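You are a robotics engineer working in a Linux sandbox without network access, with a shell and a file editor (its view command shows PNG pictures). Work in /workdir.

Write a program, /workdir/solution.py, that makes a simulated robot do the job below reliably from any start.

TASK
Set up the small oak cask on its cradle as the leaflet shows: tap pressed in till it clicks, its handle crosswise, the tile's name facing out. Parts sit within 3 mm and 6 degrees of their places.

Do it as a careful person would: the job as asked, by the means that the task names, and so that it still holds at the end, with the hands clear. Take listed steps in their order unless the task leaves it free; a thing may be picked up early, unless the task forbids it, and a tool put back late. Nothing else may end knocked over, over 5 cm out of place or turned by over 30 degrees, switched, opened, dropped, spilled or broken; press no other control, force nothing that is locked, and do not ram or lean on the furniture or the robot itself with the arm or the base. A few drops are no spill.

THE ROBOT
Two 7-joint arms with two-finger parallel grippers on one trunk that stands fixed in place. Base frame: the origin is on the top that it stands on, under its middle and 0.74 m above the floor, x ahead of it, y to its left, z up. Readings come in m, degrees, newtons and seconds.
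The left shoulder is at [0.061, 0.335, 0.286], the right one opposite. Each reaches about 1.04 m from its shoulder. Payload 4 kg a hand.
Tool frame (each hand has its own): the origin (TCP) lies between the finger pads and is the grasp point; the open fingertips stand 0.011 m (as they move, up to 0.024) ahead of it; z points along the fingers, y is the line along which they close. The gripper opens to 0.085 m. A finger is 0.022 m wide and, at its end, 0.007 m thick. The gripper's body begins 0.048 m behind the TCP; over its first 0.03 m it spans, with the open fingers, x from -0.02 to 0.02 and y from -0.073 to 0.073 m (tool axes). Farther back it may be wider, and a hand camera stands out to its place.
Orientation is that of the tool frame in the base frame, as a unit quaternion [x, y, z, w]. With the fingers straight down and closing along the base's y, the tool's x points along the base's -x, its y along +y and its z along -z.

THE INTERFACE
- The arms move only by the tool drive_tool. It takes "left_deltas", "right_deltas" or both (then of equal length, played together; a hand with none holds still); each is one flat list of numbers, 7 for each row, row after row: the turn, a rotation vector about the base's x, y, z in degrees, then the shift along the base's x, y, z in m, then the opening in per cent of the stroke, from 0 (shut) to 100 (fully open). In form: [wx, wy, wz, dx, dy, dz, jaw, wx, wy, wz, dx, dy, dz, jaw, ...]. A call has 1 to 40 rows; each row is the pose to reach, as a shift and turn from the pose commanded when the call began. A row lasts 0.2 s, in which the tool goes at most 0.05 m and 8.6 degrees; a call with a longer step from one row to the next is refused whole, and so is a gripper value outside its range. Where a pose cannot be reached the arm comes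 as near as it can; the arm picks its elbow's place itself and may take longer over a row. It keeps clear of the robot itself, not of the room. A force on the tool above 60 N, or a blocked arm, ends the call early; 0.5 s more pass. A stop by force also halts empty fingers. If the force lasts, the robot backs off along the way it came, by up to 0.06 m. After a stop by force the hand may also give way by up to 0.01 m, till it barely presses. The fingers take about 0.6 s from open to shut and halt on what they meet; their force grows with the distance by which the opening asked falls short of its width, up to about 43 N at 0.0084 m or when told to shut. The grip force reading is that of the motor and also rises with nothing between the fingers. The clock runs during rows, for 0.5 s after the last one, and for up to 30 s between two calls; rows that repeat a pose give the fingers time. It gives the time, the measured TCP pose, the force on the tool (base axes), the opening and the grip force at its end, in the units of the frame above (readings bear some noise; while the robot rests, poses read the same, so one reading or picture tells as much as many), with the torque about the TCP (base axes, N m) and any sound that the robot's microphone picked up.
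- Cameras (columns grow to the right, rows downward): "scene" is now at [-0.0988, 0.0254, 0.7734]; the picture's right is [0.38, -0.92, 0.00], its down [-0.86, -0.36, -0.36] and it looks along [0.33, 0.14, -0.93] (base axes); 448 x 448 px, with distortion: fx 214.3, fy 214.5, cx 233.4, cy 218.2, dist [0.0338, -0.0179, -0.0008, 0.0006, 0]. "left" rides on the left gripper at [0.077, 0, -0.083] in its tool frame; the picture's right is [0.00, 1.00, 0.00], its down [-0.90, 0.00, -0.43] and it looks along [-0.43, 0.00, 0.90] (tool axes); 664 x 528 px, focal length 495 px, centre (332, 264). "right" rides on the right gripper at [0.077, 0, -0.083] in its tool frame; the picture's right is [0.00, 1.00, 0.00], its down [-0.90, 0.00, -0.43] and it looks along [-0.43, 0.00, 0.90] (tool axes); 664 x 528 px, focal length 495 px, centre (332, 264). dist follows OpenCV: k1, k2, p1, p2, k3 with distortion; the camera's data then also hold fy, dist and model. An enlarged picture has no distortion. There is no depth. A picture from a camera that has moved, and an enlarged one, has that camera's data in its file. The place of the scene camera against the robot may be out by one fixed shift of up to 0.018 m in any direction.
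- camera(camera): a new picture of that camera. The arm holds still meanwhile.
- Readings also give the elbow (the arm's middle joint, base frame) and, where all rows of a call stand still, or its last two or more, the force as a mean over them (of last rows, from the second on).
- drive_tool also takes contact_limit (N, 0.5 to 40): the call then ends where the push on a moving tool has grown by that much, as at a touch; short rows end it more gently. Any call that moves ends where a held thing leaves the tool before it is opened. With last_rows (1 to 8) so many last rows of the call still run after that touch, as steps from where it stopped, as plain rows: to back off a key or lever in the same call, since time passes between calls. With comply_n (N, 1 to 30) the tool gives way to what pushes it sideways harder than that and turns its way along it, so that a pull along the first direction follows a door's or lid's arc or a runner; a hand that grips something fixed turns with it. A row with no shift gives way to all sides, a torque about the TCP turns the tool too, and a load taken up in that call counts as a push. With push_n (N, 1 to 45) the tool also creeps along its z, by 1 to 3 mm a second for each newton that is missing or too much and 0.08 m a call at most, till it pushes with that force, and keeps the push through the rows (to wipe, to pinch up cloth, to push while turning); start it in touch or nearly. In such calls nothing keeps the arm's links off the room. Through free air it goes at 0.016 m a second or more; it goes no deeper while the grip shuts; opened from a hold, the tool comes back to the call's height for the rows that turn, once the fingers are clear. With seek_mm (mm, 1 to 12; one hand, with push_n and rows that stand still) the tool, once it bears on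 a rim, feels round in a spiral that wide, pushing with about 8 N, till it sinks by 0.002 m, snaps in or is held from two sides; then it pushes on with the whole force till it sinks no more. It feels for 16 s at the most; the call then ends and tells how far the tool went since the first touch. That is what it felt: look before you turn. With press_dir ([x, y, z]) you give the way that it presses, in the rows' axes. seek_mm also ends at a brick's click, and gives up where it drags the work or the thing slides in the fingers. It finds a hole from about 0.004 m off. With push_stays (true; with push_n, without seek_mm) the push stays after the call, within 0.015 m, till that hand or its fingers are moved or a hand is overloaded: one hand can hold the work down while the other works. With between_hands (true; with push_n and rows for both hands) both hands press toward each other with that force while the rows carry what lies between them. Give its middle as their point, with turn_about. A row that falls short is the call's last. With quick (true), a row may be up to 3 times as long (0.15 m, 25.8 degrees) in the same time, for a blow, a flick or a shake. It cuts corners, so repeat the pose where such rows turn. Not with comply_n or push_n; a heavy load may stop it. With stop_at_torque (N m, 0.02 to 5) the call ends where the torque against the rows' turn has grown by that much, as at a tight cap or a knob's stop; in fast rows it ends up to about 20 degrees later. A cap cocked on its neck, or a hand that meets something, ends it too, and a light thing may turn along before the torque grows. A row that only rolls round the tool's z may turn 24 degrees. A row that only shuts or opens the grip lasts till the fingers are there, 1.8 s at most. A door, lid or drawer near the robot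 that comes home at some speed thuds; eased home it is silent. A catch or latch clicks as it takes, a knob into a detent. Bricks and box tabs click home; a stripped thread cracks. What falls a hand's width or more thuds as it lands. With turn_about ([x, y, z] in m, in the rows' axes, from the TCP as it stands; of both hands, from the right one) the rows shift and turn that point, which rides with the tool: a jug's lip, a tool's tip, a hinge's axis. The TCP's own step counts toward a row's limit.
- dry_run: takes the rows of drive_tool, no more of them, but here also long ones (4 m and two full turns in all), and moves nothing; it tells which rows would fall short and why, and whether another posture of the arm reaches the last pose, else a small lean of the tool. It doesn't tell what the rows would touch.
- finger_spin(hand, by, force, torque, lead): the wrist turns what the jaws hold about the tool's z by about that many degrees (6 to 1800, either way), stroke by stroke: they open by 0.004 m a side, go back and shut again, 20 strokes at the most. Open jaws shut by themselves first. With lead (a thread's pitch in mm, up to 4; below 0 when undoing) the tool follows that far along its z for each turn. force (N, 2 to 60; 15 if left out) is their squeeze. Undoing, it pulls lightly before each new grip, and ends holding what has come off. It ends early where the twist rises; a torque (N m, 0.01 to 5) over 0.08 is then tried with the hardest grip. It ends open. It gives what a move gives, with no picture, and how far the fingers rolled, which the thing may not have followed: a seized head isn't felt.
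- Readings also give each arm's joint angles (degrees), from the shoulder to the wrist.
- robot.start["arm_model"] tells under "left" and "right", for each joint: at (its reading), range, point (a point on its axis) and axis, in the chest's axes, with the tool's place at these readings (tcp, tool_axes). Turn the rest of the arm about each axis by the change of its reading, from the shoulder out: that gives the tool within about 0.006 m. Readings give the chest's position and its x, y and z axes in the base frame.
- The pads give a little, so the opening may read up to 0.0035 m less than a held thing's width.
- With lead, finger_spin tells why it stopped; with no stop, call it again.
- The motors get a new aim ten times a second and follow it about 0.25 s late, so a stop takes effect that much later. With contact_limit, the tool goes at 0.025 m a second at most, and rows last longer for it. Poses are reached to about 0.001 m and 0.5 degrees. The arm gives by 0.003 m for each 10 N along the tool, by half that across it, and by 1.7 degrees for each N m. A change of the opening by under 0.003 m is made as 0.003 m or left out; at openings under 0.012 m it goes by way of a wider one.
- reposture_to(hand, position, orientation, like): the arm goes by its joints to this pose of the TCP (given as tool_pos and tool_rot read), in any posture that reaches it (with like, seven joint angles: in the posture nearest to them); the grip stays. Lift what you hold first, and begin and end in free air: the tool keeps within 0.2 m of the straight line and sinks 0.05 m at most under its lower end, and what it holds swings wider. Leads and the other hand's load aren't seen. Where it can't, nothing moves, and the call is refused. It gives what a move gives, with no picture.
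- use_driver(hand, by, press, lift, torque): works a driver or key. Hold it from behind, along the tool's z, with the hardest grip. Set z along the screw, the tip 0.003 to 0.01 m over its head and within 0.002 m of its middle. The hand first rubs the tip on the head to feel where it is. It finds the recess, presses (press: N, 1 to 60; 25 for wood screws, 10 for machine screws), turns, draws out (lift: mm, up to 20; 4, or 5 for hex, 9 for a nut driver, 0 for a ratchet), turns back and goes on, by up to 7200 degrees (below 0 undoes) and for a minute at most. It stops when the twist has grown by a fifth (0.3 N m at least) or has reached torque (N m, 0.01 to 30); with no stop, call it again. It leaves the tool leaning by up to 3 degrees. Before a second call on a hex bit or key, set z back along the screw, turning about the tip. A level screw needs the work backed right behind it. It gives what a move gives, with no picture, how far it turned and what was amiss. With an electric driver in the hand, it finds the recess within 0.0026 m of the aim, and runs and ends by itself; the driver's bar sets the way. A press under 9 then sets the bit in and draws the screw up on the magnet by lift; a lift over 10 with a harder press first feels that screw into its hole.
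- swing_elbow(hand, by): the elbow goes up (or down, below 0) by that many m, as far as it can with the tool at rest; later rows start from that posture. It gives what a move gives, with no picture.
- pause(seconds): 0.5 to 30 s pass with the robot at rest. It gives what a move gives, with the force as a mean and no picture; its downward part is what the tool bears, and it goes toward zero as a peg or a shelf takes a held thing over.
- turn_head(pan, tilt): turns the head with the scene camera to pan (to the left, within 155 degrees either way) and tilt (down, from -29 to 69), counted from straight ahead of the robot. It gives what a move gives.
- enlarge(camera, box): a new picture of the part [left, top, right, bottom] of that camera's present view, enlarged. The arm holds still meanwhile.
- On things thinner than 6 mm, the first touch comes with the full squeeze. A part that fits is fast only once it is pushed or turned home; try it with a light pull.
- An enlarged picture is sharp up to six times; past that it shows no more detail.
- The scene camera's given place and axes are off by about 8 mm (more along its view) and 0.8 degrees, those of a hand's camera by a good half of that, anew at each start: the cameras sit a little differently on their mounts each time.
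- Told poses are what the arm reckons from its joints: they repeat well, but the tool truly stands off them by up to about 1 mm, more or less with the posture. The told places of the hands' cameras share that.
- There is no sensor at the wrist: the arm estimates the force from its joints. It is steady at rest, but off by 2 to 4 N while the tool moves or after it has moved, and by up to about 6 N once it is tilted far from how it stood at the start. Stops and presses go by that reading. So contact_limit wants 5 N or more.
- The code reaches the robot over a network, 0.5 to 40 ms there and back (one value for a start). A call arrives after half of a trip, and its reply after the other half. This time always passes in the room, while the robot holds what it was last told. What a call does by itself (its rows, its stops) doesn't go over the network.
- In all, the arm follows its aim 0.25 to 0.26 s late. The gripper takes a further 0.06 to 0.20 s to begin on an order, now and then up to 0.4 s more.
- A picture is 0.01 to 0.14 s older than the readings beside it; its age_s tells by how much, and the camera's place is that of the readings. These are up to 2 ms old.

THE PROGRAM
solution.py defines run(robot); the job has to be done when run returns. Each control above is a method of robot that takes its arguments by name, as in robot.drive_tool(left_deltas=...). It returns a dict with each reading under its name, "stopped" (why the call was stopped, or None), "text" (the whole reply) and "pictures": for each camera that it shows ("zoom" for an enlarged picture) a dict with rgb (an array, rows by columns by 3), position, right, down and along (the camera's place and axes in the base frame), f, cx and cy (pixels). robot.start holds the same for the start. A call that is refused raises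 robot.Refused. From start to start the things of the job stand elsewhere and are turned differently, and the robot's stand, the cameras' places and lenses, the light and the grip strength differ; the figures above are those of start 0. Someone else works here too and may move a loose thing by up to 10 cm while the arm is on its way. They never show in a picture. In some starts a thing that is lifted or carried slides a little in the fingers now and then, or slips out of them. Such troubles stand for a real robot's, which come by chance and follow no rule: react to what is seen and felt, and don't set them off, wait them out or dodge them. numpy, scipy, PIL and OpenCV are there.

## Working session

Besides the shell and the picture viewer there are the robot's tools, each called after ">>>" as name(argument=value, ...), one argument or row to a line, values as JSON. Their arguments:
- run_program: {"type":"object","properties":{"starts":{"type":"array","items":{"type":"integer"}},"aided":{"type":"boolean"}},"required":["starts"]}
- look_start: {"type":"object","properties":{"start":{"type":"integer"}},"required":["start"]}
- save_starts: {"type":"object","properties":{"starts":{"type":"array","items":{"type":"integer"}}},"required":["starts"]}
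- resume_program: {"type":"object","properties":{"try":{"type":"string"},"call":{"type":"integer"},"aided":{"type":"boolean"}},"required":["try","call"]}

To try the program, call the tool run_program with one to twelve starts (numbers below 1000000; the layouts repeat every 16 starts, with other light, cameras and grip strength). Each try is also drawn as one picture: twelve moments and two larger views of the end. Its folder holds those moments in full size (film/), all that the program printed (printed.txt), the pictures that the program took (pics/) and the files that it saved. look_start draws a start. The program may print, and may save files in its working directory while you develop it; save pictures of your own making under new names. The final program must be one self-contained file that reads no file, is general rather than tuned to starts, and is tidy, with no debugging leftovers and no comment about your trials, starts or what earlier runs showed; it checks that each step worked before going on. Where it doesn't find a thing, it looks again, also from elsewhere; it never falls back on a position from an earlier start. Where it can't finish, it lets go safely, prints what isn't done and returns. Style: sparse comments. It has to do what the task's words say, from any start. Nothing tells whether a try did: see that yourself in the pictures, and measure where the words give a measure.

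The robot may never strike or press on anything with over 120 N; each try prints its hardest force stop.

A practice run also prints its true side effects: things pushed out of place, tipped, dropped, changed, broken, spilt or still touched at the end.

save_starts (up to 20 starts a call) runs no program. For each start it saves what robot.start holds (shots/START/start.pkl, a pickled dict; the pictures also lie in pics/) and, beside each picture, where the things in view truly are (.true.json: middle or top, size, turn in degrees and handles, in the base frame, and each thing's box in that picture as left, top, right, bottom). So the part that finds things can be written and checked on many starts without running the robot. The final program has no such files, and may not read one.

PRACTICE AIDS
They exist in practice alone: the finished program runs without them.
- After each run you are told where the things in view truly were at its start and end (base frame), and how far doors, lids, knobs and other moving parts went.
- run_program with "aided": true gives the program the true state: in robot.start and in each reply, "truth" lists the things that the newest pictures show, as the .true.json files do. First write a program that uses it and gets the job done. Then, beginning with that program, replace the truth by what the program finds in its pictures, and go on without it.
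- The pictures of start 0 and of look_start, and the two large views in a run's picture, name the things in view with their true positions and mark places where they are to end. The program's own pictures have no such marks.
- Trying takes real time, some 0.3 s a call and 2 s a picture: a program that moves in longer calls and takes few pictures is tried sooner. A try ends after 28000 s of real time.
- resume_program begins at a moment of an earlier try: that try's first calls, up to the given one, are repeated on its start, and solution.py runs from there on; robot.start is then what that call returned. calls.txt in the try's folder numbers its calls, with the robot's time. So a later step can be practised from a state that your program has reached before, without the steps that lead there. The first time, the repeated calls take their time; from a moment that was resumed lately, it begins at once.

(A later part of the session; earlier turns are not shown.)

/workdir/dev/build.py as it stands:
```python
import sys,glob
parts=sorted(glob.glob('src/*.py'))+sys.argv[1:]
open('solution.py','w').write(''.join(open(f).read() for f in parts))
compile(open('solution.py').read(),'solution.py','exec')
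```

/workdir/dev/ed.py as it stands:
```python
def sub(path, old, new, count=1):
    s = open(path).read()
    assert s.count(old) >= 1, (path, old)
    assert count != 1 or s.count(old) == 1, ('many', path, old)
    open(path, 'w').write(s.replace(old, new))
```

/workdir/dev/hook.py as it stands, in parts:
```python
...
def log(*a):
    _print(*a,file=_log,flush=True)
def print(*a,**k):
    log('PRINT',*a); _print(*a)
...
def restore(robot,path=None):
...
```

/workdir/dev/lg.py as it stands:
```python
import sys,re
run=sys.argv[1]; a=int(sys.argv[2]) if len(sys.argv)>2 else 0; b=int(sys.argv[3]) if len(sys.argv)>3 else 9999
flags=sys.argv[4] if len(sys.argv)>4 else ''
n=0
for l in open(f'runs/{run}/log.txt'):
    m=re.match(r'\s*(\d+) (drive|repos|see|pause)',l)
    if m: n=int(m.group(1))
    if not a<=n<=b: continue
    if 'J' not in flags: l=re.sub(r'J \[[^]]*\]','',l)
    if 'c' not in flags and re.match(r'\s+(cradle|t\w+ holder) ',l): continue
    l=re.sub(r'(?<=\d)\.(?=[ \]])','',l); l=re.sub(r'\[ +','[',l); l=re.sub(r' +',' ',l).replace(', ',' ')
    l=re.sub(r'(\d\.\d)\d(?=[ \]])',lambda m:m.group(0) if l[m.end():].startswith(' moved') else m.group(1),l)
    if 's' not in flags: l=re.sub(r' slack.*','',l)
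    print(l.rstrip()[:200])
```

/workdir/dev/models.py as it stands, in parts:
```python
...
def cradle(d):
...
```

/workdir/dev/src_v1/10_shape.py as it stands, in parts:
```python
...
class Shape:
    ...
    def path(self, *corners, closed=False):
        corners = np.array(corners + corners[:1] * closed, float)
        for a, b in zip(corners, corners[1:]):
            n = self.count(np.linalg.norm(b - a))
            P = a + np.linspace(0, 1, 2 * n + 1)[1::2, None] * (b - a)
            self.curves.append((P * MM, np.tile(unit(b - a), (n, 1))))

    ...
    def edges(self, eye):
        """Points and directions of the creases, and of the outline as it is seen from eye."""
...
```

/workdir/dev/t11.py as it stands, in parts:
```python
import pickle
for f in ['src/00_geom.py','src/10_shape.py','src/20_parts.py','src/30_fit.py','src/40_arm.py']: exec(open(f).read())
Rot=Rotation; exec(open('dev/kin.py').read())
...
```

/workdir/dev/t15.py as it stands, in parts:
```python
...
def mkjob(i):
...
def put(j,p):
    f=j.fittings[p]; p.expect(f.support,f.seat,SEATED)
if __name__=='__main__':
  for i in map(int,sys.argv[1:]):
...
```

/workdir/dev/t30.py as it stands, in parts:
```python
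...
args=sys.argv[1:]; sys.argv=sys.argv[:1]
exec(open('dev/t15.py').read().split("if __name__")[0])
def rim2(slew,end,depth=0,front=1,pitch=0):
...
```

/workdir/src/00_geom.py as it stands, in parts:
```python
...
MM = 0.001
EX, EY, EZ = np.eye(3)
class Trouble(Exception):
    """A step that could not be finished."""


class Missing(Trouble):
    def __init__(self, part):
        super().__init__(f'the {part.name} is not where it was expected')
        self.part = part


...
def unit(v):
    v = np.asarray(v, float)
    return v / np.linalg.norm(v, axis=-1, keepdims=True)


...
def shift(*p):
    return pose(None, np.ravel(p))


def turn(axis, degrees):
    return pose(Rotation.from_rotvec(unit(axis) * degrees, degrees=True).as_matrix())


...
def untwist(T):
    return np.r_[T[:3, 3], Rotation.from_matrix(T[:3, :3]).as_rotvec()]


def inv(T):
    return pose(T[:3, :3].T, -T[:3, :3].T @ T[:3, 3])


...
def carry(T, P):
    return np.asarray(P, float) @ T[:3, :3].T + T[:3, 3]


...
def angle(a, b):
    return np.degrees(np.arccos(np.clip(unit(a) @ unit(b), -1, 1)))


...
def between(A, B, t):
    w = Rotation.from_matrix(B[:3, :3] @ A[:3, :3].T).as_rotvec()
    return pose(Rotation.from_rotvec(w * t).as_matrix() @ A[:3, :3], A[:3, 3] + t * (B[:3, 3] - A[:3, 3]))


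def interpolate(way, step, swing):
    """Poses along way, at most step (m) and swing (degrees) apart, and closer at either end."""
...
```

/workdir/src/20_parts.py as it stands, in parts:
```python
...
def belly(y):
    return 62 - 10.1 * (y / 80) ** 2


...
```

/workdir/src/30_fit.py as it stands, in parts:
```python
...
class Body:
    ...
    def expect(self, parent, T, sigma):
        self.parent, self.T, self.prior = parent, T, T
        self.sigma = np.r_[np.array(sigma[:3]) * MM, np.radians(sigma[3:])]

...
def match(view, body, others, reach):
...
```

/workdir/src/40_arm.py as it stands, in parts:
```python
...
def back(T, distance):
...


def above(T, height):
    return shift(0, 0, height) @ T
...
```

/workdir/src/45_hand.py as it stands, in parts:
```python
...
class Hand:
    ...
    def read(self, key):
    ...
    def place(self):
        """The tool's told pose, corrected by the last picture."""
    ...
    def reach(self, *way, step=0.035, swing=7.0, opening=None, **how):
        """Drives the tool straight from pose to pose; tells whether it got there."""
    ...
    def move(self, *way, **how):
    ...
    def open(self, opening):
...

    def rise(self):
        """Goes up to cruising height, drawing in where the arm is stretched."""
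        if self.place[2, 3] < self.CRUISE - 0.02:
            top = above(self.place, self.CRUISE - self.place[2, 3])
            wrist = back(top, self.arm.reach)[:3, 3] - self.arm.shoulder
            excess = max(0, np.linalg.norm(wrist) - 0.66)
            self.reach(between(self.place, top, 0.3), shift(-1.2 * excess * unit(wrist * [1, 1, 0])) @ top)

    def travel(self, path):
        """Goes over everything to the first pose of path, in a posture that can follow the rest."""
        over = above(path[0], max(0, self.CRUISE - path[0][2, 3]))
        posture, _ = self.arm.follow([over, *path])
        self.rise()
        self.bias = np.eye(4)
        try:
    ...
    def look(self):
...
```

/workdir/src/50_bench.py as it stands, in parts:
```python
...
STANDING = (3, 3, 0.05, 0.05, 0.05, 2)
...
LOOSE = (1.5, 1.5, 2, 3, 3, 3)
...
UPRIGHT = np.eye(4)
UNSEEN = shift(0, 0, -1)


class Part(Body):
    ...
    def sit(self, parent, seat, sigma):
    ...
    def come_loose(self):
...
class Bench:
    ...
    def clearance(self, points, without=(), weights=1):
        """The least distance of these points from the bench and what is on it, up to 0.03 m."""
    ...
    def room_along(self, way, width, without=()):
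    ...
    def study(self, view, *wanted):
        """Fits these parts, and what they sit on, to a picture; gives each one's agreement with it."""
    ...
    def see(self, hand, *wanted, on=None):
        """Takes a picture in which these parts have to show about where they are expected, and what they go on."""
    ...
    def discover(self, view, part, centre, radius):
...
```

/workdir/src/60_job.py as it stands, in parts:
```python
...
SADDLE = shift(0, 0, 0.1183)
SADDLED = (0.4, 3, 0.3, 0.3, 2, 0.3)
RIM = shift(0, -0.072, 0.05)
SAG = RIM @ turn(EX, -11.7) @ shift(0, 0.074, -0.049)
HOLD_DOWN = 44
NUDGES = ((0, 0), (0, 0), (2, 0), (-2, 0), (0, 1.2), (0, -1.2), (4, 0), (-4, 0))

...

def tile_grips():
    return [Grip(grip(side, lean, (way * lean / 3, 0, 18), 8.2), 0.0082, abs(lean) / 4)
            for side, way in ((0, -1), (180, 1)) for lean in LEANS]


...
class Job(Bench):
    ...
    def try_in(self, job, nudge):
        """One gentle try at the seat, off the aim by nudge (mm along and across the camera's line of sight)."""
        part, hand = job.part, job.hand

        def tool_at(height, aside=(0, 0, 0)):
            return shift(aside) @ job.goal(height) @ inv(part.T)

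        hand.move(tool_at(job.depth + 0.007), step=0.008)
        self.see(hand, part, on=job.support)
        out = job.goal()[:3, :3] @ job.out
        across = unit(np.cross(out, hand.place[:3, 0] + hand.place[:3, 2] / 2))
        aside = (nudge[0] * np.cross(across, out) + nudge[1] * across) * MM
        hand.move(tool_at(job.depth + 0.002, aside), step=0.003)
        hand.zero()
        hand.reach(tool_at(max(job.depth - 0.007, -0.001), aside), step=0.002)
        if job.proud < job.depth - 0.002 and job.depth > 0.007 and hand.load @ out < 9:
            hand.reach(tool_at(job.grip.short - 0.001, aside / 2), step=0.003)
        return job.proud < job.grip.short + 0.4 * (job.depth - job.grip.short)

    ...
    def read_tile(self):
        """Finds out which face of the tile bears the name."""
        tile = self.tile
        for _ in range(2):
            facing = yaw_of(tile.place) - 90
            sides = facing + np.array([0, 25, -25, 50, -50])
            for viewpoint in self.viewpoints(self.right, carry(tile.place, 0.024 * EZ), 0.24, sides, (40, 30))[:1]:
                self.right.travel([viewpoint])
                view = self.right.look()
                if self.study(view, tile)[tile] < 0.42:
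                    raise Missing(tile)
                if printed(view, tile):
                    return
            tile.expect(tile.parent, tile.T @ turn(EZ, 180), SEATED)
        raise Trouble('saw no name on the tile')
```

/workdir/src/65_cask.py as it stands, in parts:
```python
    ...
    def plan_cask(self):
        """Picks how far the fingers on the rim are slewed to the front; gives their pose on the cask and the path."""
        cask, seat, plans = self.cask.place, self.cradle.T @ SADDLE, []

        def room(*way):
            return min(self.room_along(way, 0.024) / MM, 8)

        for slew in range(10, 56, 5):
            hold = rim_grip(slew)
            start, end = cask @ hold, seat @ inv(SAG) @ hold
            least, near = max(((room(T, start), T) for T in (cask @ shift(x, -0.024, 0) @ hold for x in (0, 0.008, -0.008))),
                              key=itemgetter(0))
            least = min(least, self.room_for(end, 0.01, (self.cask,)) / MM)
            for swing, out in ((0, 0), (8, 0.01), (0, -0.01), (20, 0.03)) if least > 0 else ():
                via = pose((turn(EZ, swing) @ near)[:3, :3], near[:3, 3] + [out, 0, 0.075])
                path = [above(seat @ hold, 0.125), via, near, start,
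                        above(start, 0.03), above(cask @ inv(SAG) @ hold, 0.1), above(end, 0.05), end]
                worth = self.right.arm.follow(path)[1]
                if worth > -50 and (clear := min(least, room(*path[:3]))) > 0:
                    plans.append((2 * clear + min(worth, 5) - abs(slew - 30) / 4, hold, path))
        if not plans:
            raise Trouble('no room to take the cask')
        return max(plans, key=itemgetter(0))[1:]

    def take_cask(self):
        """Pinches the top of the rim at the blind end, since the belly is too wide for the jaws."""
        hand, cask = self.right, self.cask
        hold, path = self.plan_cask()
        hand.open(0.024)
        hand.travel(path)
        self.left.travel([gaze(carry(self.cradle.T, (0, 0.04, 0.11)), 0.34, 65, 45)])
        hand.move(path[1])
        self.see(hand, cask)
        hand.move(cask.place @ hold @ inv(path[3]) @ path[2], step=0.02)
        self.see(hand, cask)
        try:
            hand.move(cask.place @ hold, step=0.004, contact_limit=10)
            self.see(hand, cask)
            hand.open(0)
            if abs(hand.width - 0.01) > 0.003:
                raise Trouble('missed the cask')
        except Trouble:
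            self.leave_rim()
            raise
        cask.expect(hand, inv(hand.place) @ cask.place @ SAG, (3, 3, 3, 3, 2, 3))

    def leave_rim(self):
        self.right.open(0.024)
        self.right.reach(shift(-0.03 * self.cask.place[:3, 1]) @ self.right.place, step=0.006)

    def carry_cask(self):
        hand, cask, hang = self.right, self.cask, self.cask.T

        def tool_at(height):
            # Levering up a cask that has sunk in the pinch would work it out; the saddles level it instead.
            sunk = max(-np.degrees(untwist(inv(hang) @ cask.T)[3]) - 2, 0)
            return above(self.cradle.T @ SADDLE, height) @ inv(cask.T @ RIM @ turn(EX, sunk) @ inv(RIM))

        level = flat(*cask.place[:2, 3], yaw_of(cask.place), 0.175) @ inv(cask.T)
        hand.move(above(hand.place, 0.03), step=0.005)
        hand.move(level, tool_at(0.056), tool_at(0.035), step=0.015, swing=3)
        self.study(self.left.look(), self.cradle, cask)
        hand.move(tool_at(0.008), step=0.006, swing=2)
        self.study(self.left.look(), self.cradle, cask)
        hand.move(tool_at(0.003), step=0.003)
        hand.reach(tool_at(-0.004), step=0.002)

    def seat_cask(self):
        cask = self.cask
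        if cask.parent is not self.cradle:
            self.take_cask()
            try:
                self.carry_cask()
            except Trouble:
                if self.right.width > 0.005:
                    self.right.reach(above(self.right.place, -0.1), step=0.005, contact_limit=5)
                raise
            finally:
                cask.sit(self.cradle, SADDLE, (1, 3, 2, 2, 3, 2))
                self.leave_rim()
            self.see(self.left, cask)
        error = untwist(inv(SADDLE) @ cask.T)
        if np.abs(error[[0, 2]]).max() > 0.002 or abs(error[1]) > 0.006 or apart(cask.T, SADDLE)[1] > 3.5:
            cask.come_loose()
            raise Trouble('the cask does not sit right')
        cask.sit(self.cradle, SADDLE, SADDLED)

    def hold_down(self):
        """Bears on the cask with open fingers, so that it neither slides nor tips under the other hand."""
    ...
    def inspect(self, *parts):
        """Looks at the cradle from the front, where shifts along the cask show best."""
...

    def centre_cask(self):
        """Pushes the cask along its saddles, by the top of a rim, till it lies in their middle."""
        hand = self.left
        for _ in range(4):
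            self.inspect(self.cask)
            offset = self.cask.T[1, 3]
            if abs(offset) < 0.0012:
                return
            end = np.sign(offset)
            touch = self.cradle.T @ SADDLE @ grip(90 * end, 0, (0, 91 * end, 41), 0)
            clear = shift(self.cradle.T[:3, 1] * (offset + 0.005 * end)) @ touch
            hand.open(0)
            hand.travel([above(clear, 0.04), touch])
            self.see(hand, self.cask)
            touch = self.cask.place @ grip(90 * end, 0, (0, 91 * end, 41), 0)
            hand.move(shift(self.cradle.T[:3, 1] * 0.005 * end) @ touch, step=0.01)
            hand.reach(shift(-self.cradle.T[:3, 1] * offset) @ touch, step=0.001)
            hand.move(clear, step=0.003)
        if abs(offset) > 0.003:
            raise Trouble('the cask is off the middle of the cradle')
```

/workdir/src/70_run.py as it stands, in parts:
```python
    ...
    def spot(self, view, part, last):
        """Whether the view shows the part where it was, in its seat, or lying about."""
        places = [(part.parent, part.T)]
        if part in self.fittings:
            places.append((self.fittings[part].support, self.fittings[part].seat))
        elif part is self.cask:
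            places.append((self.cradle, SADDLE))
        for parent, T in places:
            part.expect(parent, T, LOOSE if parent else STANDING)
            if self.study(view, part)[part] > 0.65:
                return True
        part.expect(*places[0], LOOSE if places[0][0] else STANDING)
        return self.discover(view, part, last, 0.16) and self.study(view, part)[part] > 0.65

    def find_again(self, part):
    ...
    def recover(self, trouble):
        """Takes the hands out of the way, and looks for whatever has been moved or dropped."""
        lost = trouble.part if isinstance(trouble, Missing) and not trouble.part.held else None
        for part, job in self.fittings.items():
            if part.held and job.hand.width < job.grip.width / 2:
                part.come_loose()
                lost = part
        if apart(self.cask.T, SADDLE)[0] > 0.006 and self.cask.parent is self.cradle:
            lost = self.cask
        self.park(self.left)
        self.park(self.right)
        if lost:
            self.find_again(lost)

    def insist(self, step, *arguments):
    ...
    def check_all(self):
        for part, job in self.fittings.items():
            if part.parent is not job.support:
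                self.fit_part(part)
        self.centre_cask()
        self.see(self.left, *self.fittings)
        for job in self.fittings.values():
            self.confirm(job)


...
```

```bash
cd /workdir && cp -r src dev/src_028 && cat > dev/p31.py <<'E'
from ed import sub
sub('src/45_hand.py','''    def rise(self):
        """Goes up to cruising height, drawing in where the arm is stretched."""
        if self.place[2, 3] < self.CRUISE - 0.02:
            top = above(self.place, self.CRUISE - self.place[2, 3])
            wrist = back(top, self.arm.reach)[:3, 3] - self.arm.shoulder
            excess = max(0, np.linalg.norm(wrist) - 0.66)
            self.reach(between(self.place, top, 0.3), shift(-1.2 * excess * unit(wrist * [1, 1, 0])) @ top)

    def travel(self, path):
        """Goes over everything to the first pose of path, in a posture that can follow the rest."""
        over = above(path[0], max(0, self.CRUISE - path[0][2, 3]))
        posture, _ = self.arm.follow([over, *path])
        self.rise()
''','''    def overhead(self, T):
        """T raised to cruising height, and moved in or out where the arm would be stretched or cramped there."""
        top = above(T, max(0, self.CRUISE - T[2, 3]))
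        wrist = back(top, self.arm.reach)[:3, 3] - self.arm.shoulder
        span = np.linalg.norm(wrist)
        return shift(1.2 * (np.clip(span, 0.25, 0.66) - span) * unit(wrist * [1, 1, 0])) @ top

    def travel(self, path):
        """Goes over everything to the first pose of path, in a posture that can follow the rest."""
        over = self.overhead(path[0])
        posture, _ = self.arm.follow([over, *path])
        if (climb := self.CRUISE - self.place[2, 3]) > 0.02:
            self.reach(above(self.place, 0.3 * climb), self.overhead(self.place))
''')
sub('src/60_job.py','''        hand.move(tool_at(job.depth + 0.007), step=0.008)
        self.see(hand, part, on=job.support)
''','''        hand.move(tool_at(job.depth + 0.007), step=0.008)
        if self.study(hand.look(), job.support, part)[part] < SEEN:
            raise Missing(part)
''')
sub('src/50_bench.py','< 0.42:','< SEEN:',2)
sub('src/60_job.py','[tile] < 0.42:','[tile] < SEEN:')
sub('src/50_bench.py','UNSEEN = shift(0, 0, -1)\n','UNSEEN = shift(0, 0, -1)\nSEEN = 0.42\n')
sub('src/65_cask.py','''    def centre_cask(self):''','''    def centre_cask(self, tolerance=0.0016):''')
sub('src/65_cask.py','''        for _ in range(4):
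            self.inspect(self.cask)
            offset = self.cask.T[1, 3]
            if abs(offset) < 0.0012:
''','''        for pushes in range(4):
            self.inspect(self.cask)
            offset = self.cask.T[1, 3]
            if abs(offset) < min(tolerance + 0.0003 * pushes, 0.0026):
''')
sub('src/65_cask.py','''            hand.reach(shift(-self.cradle.T[:3, 1] * offset) @ touch, step=0.001)
            hand.move(clear, step=0.003)
        if abs(offset) > 0.003:
            raise Trouble('the cask is off the middle of the cradle')
''','''            hand.reach(shift(-self.cradle.T[:3, 1] * (offset + 0.0013 * end)) @ touch, step=0.001)
            hand.move(clear, step=0.003)
        raise Trouble('the cask is off the middle of the cradle')
''')
sub('src/70_run.py','''        self.centre_cask()
        self.see''','''        self.centre_cask(0.0022)
        self.see''')

# the hanging carry
sub('src/60_job.py','''SAG = RIM @ turn(EX, -11.7) @ shift(0, 0.074, -0.049)
''','''SAG = RIM @ turn(EX, -11.7) @ shift(0, 0.074, -0.049)
HALF_SAG = between(np.eye(4), SAG, 0.5)
''')
sub('src/60_job.py','''def tile_grips():''','''def tipped(rest, degrees, drawn=0.0):
    """The cask's pose with its blind end raised over the far saddle's edge, and drawn back over that by so many mm."""
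    def heel(y):
        return shift(0, y * MM, -belly(y) * MM)

    return rest @ heel(50) @ turn(EX, -degrees) @ inv(heel(50 + drawn))


def way_up(rest):
    """The cask's poses off its chock, tipped so that it hangs under the pinch with little leverage on it."""
    way = [tipped(rest, degrees, 0.8 * degrees) for degrees in (7, 16, 25)]
    return [*way, above(way[-1], 0.028)]


def way_over(rest, seat):
    """The cask's poses on from there, till it hangs just over its seat."""
    return [above(tipped(rest, 36, 30), 0.085), above(tipped(seat, 36), 0.075), above(tipped(seat, 25), 0.03)]


def tile_grips():''')
s=open('src/65_cask.py').read()
a=s.index('    def carry_cask'); b=s.index('    def seat_cask')
s=s[:a]+'''    def carry_cask(self):
        """Hangs the cask over and lowers it on its heel; the wedge-shaped rim hinges in the pinch, by up to SAG."""
        hand, cask = self.right, self.cask
        rest, pinch, width = cask.place, inv(hand.place) @ cask.place, hand.width
        cask.expect(hand, pinch @ SAG, PINCHED)

        def follow(relation, *way, **how):
            hand.move(*(T @ inv(relation) for T in way), **how)

        follow(pinch @ HALF_SAG, *way_up(rest), step=0.007, swing=2.5)
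        if hand.width < width - 0.0008:
            follow(pinch @ HALF_SAG, *way_up(rest)[-2::-1], rest, step=0.007, swing=2.5)
            cask.expect(None, rest, LOOSE)
            raise Trouble('the cask slid in the pinch')
        follow(pinch @ HALF_SAG, *way_over(rest, self.cradle.T @ SADDLE), step=0.015, swing=3)
        self.study(self.left.look(), self.cradle, cask)
        sunk = -np.degrees(untwist(inv(pinch @ HALF_SAG) @ cask.T)[3])
        cask.expect(hand, cask.T @ RIM @ turn(EX, sunk) @ inv(RIM), PINCHED)
        follow(cask.T, *(tipped(self.cradle.T @ SADDLE, degrees) for degrees in (25, 16, 7)), step=0.006, swing=2)
        self.study(self.left.look(), self.cradle, cask)
        follow(cask.T, above(self.cradle.T @ SADDLE, 0.001), step=0.003, swing=1.5)
        hand.reach(above(hand.place, -0.003), step=0.002)

'''+s[b:]
open('src/65_cask.py','w').write(s)
sub('src/65_cask.py','''        cask.expect(hand, inv(hand.place) @ cask.place @ SAG, (3, 3, 3, 3, 2, 3))
''','')
sub('src/60_job.py','RIM = shift(0, -0.072, 0.05)\n','PINCHED = (3, 3, 3, 3, 2, 3)\nRIM = shift(0, -0.072, 0.05)\n')
sub('src/65_cask.py','''            except Trouble:
                if self.right.width > 0.005:
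                    self.right.reach(above(self.right.place, -0.1), step=0.005, contact_limit=5)
                raise
            finally:
                cask.sit(self.cradle, SADDLE, (1, 3, 2, 2, 3, 2))
                self.leave_rim()
''','''                cask.sit(self.cradle, SADDLE, (1, 3, 2, 2, 3, 2))
            except Trouble as trouble:
                if cask.held:
                    if self.right.width > 0.005:
                        self.right.reach(above(self.right.place, -0.15), step=0.005, contact_limit=5)
                    cask.come_loose()
                raise Missing(cask) from trouble
            finally:
                self.leave_rim()
''')
sub('src/65_cask.py','''            start, end = cask @ hold, seat @ inv(SAG) @ hold
''','''            start, end = cask @ hold, seat @ inv(HALF_SAG) @ hold
            carried = [T @ inv(HALF_SAG) @ hold for T in (*way_up(cask), *way_over(cask, seat))]
''')
sub('src/65_cask.py','''                path = [above(seat @ hold, 0.125), via, near, start,
                        above(start, 0.03), above(cask @ inv(SAG) @ hold, 0.1), above(end, 0.05), end]
''','''                path = [above(seat @ hold, 0.125), via, near, start, *carried, end]
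''')
E
cd dev && sed -i 's#open(path#open("/workdir/"+path#g' ed.py && cd .. && PYTHONPATH=dev python3 dev/p31.py && cat > dev/t31.py <<'E'
import sys
args=sys.argv[1:]; sys.argv=sys.argv[:1]
exec(open('dev/t15.py').read().split("if __name__")[0])
for i in map(int,args):
    j=mkjob(i); put(j,j.tile); put(j,j.cup)
    try: h,path=j.plan_cask()
    except Trouble as e: print(i,e); continue
    rest,seat=j.cask.place,j.cradle.T@SADDLE
    P=j.cask.shape.edges(EX+EZ)[0]; up=P[P[:,2]>-0.02]
    w=interpolate([rest,*way_up(rest)],0.01,3)
    o=interpolate([way_up(rest)[-1],*way_over(rest,seat)[:2]],0.01,3)
    d=interpolate([*way_over(rest,seat)[1:]],0.01,3)
    hang=inv(HALF_SAG)@SAG
    print(i,'slew',round(angle(h[:3,2],EY)),'w %.0f'%j.right.arm.follow(path)[1],'hand room %.0f'%(j.room_along(path[3:],0.01,(j.cask,))*1e3),
      'cask up %.0f'%(1e3*min(j.clearance(carry(T,up),(j.cask,)) for T in w)),'over %.0f'%(1e3*min(j.clearance(carry(T@hang,P),(j.cask,)) for T in o)),
      'down(cup) %.0f'%(1e3*min(j.clearance(carry(T@hang,P),(j.cask,j.cradle)) for T in d)),'land(cup) %.0f'%(1e3*min(j.clearance(carry(tipped(seat,t),P),(j.cask,j.cradle)) for t in (30,25,16))))
E
python3 dev/t31.py 0 1 2 3 4 5 6 7 8 9 10 11 12 13 14 15
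```

```text
0 slew 45 w 6 hand room 14 cask up 20 over 21 down(cup) 30 land(cup) 9
1 slew 30 w 13 hand room 30 cask up 30 over 24 down(cup) 30 land(cup) 9
2 slew 30 w 11 hand room 20 cask up 30 over 25 down(cup) 30 land(cup) 9
3 slew 30 w 13 hand room 14 cask up 30 over 23 down(cup) 30 land(cup) 9
4 slew 30 w 13 hand room 23 cask up 13 over 20 down(cup) 30 land(cup) 9
5 slew 35 w 11 hand room 23 cask up 17 over 23 down(cup) 30 land(cup) 9
6 slew 30 w 6 hand room 23 cask up 14 over 18 down(cup) 30 land(cup) 9
7 slew 30 w 13 hand room 23 cask up 18 over 15 down(cup) 30 land(cup) 9
8 slew 15 w 2 hand room 6 cask up 6 over 10 down(cup) 30 land(cup) 9
9 slew 35 w 12 hand room 17 cask up 16 over 15 down(cup) 30 land(cup) 9
10 slew 30 w 14 hand room 23 cask up 30 over 24 down(cup) 30 land(cup) 9
11 slew 35 w 13 hand room 25 cask up 29 over 22 down(cup) 30 land(cup) 9
12 slew 30 w 10 hand room 23 cask up 8 over 13 down(cup) 30 land(cup) 9
13 slew 30 w 7 hand room 13 cask up 16 over 17 down(cup) 30 land(cup) 9
14 slew 50 w 8 hand room 14 cask up 30 over 22 down(cup) 30 land(cup) 9
15 slew 55 w 8 hand room 13 cask up 22 over 23 down(cup) 30 land(cup) 9
```

```bash
cd /workdir && cat > dev/p32.py <<'E'
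from ed import sub
sub('src/00_geom.py','''    """A step that could not be finished."""


class Missing(Trouble):
    def __init__(self, part):
        super().__init__(f'the {part.name} is not where it was expected')
        self.part = part
''','''    """A step that could not be finished; lost is a part that has to be looked for again."""
    lost = None


class Missing(Trouble):
    def __init__(self, part):
        super().__init__(f'the {part.name} is not where it was expected')
        self.lost = None if part.held else part
''')
sub('src/65_cask.py','''                raise Missing(cask) from trouble
''','''                trouble.lost = cask
                raise
''')
sub('src/70_run.py','''        lost = trouble.part if isinstance(trouble, Missing) and not trouble.part.held else None
''','''        lost = trouble.lost
''')
sub('src/60_job.py','tipped(rest, degrees, 0.8 * degrees)','tipped(rest, degrees, degrees)')
sub('src/70_run.py','''        places = [(part.parent, part.T)]
''','''        places, lying = [(part.parent, part.T)], LOOSE if part is self.cask else STANDING
''')
sub('src/70_run.py','''            part.expect(parent, T, LOOSE if parent else STANDING)
            if self.study(view, part)[part] > 0.65:
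                return True
        part.expect(*places[0], LOOSE if places[0][0] else STANDING)
        return self.discover(view, part, last, 0.16) and self.study(view, part)[part] > 0.65
''','''            part.expect(parent, T, LOOSE if parent else lying)
            if self.study(view, part)[part] > 0.65:
                return True
        if self.discover(view, part, last, 0.16):
            part.expect(None, part.T, lying)
            if self.study(view, part)[part] > 0.65:
                return True
        part.expect(*places[0], LOOSE if places[0][0] else lying)
        return False
''')
E
PYTHONPATH=dev python3 dev/p32.py && cat > dev/e14.py <<'E'

def run(robot):
    j=restore(robot)
    try:
        j.insist(j.seat_cask); j.inspect(j.cask)
    except Trouble as e: print(e); j.left.look()
E
python3 dev/build.py dev/hook.py dev/e14.py; for s in 028_start58 025_start55 022_start41 021_start39 028_start63; do echo $s $(grep -m1 '== seat_cask' runs/$s/log.txt) $(ls runs/$s/c*.pkl | wc -l); done
```

```text
028_start58 == seat_cask 55 21
025_start55 == seat_cask 51 1
022_start41 == seat_cask 51 4
021_start39 0
028_start63 == seat_cask 55 21ls: cannot access 'runs/021_start39/c*.pkl': No such file or directory
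```

>>> resume_program(
  try="028_start57",
  call=55,
)

```text
start 57: the program ran to its end; ended at 221 s after 45 calls; force stops 0; side effects: none; picture: runs/031_start57/film.png
truly, at the start (base frame, m): cask cradle middle [0.306, 0.153, 0.042], turned 90.0 degrees; name tile middle [0.113, -0.098, 0.034], turned 86.0 degrees; drip cup middle [0.36, -0.033, 0.015], turned 127.0 degrees; small oak cask middle [0.078, 0.158, 0.074], turned -178.0 degrees; tap handle middle [0.3, 0.492, 0.032], turned 115.0 degrees; vent peg middle [0.119, -0.024, 0.033], turned 86.0 degrees; wooden tap middle [0.334, 0.417, 0.028], turned -155.0 degrees; tap holder middle [0.308, 0.474, 0.012], turned 115.0 degrees; tile holder middle [0.115, -0.068, 0.012], turned 86.0 degrees; cask chock middle [0.078, 0.158, 0.02], turned 92.0 degrees
truly, at the end (base frame, m): cask cradle middle [0.306, 0.153, 0.042], turned 90.0 degrees; name tile middle [0.372, 0.121, 0.034], turned 89.0 degrees; drip cup middle [0.285, 0.237, 0.027], turned 127.0 degrees; small oak cask middle [0.285, 0.12, 0.118], turned 180.0 degrees; tap handle middle [0.3, 0.492, 0.032], turned 115.0 degrees; cask bung middle [0.277, 0.542, 0.031], turned 115.0 degrees; wooden tap middle [0.334, 0.417, 0.028], turned -155.0 degrees; tap holder middle [0.308, 0.474, 0.012], turned 115.0 degrees; cask chock middle [0.081, 0.154, 0.02], turned 93.0 degrees; tile holder middle [0.115, -0.068, 0.012], turned 86.0 degrees
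restoring 028_start57/c055.pkl 0.0
Trying again: the right hand was stopped on its way.
```

```bash
cd /workdir && python3 dev/lg.py 031_start57 55 140 | cut -c1-190; ls runs/031_start57/v*.jpg
```

```text
 56 drive r [284.3 235 79.2] F [0.5 0.2 1.0] [-1.5 0.1 -0.7] w 24.0 g 0.1
 57 drive r [274.3 209.8 289.5] F [0.6 0.3 1.0] [0.1 -1.3 1.8] w 24.0 g 0.0
 58 repos r [293.1 28.4 292.6] F [0.6 0.2 1.0] [4.0 -3.9 0.8] w 24.0 g 0.0
 59 repos l [344.2 285.9 298.1] F [0.1 0.8 -0.6] [4.0 -3.9 0.8] w 85.2 g 0.0
 60 drive r [101.6 42.5 198.1] F [0.1 0.8 -0.7] [3.8 -1.5 1.7] w 24.0 g 0.0
61 see r
 cask 0.74 moved [0.3 0.2 0 -0.0 0.0 -0.2]
 62 drive r [90.8 43.8 123.7] F [0.1 0.8 -0.6] [2.9 -2.5 2.2] w 24.0 g 0.0
63 see r
 cask 0.74 moved [-1.0 0.4 0 -0.0 -0 0.3]
 64 drive r [89.7 67 123.1] F [0.1 0.8 -0.6] [4.0 -3.2 2.7] w 24.0 g 0.0
65 see r
 cask 0.71 moved [0.0 0.6 0 -0.0 0 -0.1]
 66 drive r [90.3 67.9 123.2] F [0.1 0.7 -0.6] [2.2 -1.1 1.0] w 10.0 g 50.5
== carry_cask 66
 67 drive r [89.3 100.1 205.6] F [0.1 0.8 -0.6] [2.3 0.7 2.6] w 0.0 g 39.9 STOP stopped in row 17 (right hand): the held thing left the tool; the commanded pose is now the measured one
!! TROUBLE in carry_cask the right hand was stopped on its way
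 68 drive r [89.3 100.1 205.5] F [0.1 0.8 -0.6] [2.3 0.7 2.6] w 24.0 g 0.2
 69 drive r [90.1 74 220.7] F [0.1 0.8 -0.6] [1.7 0.1 1.2] w 24.0 g 0.0
!! TROUBLE in seat_cask the right hand was stopped on its way
PRINT Trying again: the right hand was stopped on its way.
== recover 69
 70 repos l [360 640.6 300 ] F [1.6 1.3 0.4] [1.7 0.1 1.3] w 85.2 g 0.1
 71 drive r [90.2 74 290 ] F [1.4 1.3 0.5] [3.1 -1.4 2.0] w 24.0 g 0.1
 72 repos r [400 -250.1 299.7] F [1.4 1.2 0.6] [-2.3 0.8 1.0] w 24.0 g 0.1
== find_again cask 72
 73 repos r [44.2 155.8 311.4] F [1.4 1.1 0.5] [0.9 0.3 -0.3] w 24.0 g 0.1
74 see r
 cask 0.14 moved [0 0 0 0 0 0]
74 see r
 cask 0.20 moved [2.2 -0.1 -0 0 -0 0.2] seat [0 0 0 0 0 0]
74 see r
 cask 0.97 moved [0.1 -0.0 1.2 -4.9 -0.5 -0.0]
 75 repos r [399.7 -250.5 300.3] F [1.4 1.2 0.5] [-1.9 0.2 2.6] w 24.0 g 0.0
== seat_cask 75
== take_cask 75
== plan_cask 75
 slew 35
 76 drive r [399.7 -250.2 300.1] F [1.4 1.2 0.5] [-2.0 0.2 2.6] w 24.0 g 0.0
 77 repos r [295.8 28.8 292.9] F [1.4 1.2 0.5] [3.6 -2.2 4.1] w 24.0 g 0.0
 78 repos l [345.6 285.3 298.2] F [0.6 1.3 -0.3] [3.6 -2.1 4.1] w 85.2 g 0.0
 79 drive r [106.4 30.4 209.6] F [0.7 1.3 -0.3] [2.6 0.0 2.0] w 24.0 g 0.0
80 see r
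 cask 0.79 moved [-1.1 0.5 0.0 0.2 1.7 0.0]
 81 drive r [96.6 31.3 132.6] F [0.7 1.2 -0.4] [3.7 -0.7 2.5] w 24.0 g 0.0
82 see r
 cask 0.81 moved [1.4 -0.5 0.0 -0.3 4.2 -0.2]
 83 drive r [100 55.4 131.2] F [0.6 1.2 -0.4] [4.0 -3.2 1.4] w 24.0 g 0.1
84 see r
 cask 0.86 moved [-0.0 0.7 0.3 0.1 2.7 0.0]
 85 drive r [100.5 55.8 132.2] F [0.7 1.2 -0.4] [3.5 -1.6 5.2] w 10.4 g 51.3
== carry_cask 85
 86 drive r [105.9 92.8 208.7] F [0.7 1.2 -0.4] [1.2 -2.2 -2.4] w 9.6 g 50.8
 87 drive r [292.5 86.1 245.9] F [0.7 1.2 -0.3] [2.7 -1.2 -1.6] w 9.6 g 50.5
88 see l
 cask 0.87 moved [-0.8 3.1 3.8 1.1 1.6 -1.9] inhand [40 61.7 75.1]
 89 drive r [293.2 38.9 181.1] F [0.7 1.2 -0.4] [2.6 -3.0 1.4] w 9.2 g 50.5
90 see l
 cask 0.96 moved [0.6 -0.6 -1.4 -0.9 -6.4 0.4] inhand [43.2 57.9 77.9]
 91 drive r [297.5 25.5 163.5] F [0.7 1.2 -0.4] [4.4 -2.4 1.1] w 9.2 g 51.5
 92 drive r [297.1 24.8 162 ] F [0.6 1.2 -0.4] [5.0 -3.3 5.7] w 9.2 g 51.0
 93 drive r [297.2 24.8 162 ] F [0.7 1.2 -0.4] [4.8 -2.7 0.6] w 23.6 g 0.1
 94 drive r [297.5 -5 160.9] F [0.7 1.2 -0.4] [2.2 -0.2 2.1] w 23.6 g 0.1
95 see l
 cask 0.96 moved [-0.4 -0.4 -0.6 -0.4 0.0 0.1] seat [-0.2 -1.0 -0.7 -0.0 0.1 0.1]
== inspect cask 95
 96 drive r [296.8 -4.6 289 ] F [0.7 1.2 -0.4] [3.7 -1.1 1.6] w 23.6 g 0.0
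 97 repos r [400.3 -249.7 300.3] F [0.7 1.3 -0.4] [-1.0 -1.5 1.4] w 23.6 g 0.1
 98 drive l [345.8 285.7 298.1] F [0.8 1.3 -0.4] [-1.0 -1.5 1.4] w 85.2 g 0.1
 99 repos l [406.9 171.6 289.4] F [-0.1 1.4 1.7] [-1.0 -1.5 1.4] w 85.2 g 0.1
100 see l
 cask 0.99 moved [0.1 0.3 0.5 -0.0 0.5 -0.0] seat [0.1 -0.2 -0.1 -0.1 0.7 -0.0]
runs/031_start57/v061.jpg
runs/031_start57/v063.jpg
runs/031_start57/v065.jpg
runs/031_start57/v074.jpg
runs/031_start57/v080.jpg
runs/031_start57/v082.jpg
runs/031_start57/v084.jpg
runs/031_start57/v088.jpg
runs/031_start57/v090.jpg
runs/031_start57/v095.jpg
runs/031_start57/v100.jpg
```

```bash
cd /workdir && cat > dev/e32.py <<'E'

def run(robot):
    j=Job(robot)
    try:
        j.insist(j.look_round); j.insist(j.fit_part,j.tile); j.insist(j.fit_part,j.cup)
        j.insist(j.seat_cask); j.inspect(j.cask)
    except Trouble as e: print(e); j.left.look()
E
python3 dev/build.py dev/hook.py dev/e32.py
cat > dev/t32.py <<'E'
import glob,sys,re
for f in sorted(glob.glob(f'runs/{sys.argv[1]}/log.txt'),key=lambda f:(int(f.split('start')[1].split('/')[0])%16,f)):
    L=open(f).read().split('\n'); run=f.split('/')[1]; out=[]; on=False
    for l in L:
        if l.startswith('   slew'): out.append(l.strip())
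        if l.startswith('== carry_cask'): on=True; out.append(f'[g{g} {w}')
        m=re.match(r'\s+(\d+) drive r .* w (\S+) g (\S+)',l)
        if m:
            w,g=m.group(2),m.group(3)
            if on:
                if float(w)>15: on=False; out.append(']')
                else: out.append(w)
        if l.startswith('PRINT'): out.append(l[6:60])
    seats=[l.split('seat')[1] for l in L if l.startswith('      cask') and 'seat' in l]
    print(run,int(run.split('start')[1])%16,' '.join(out),re.sub(r' +',' ',seats[-1]) if seats else '')
E
```

```text
(no output)
```

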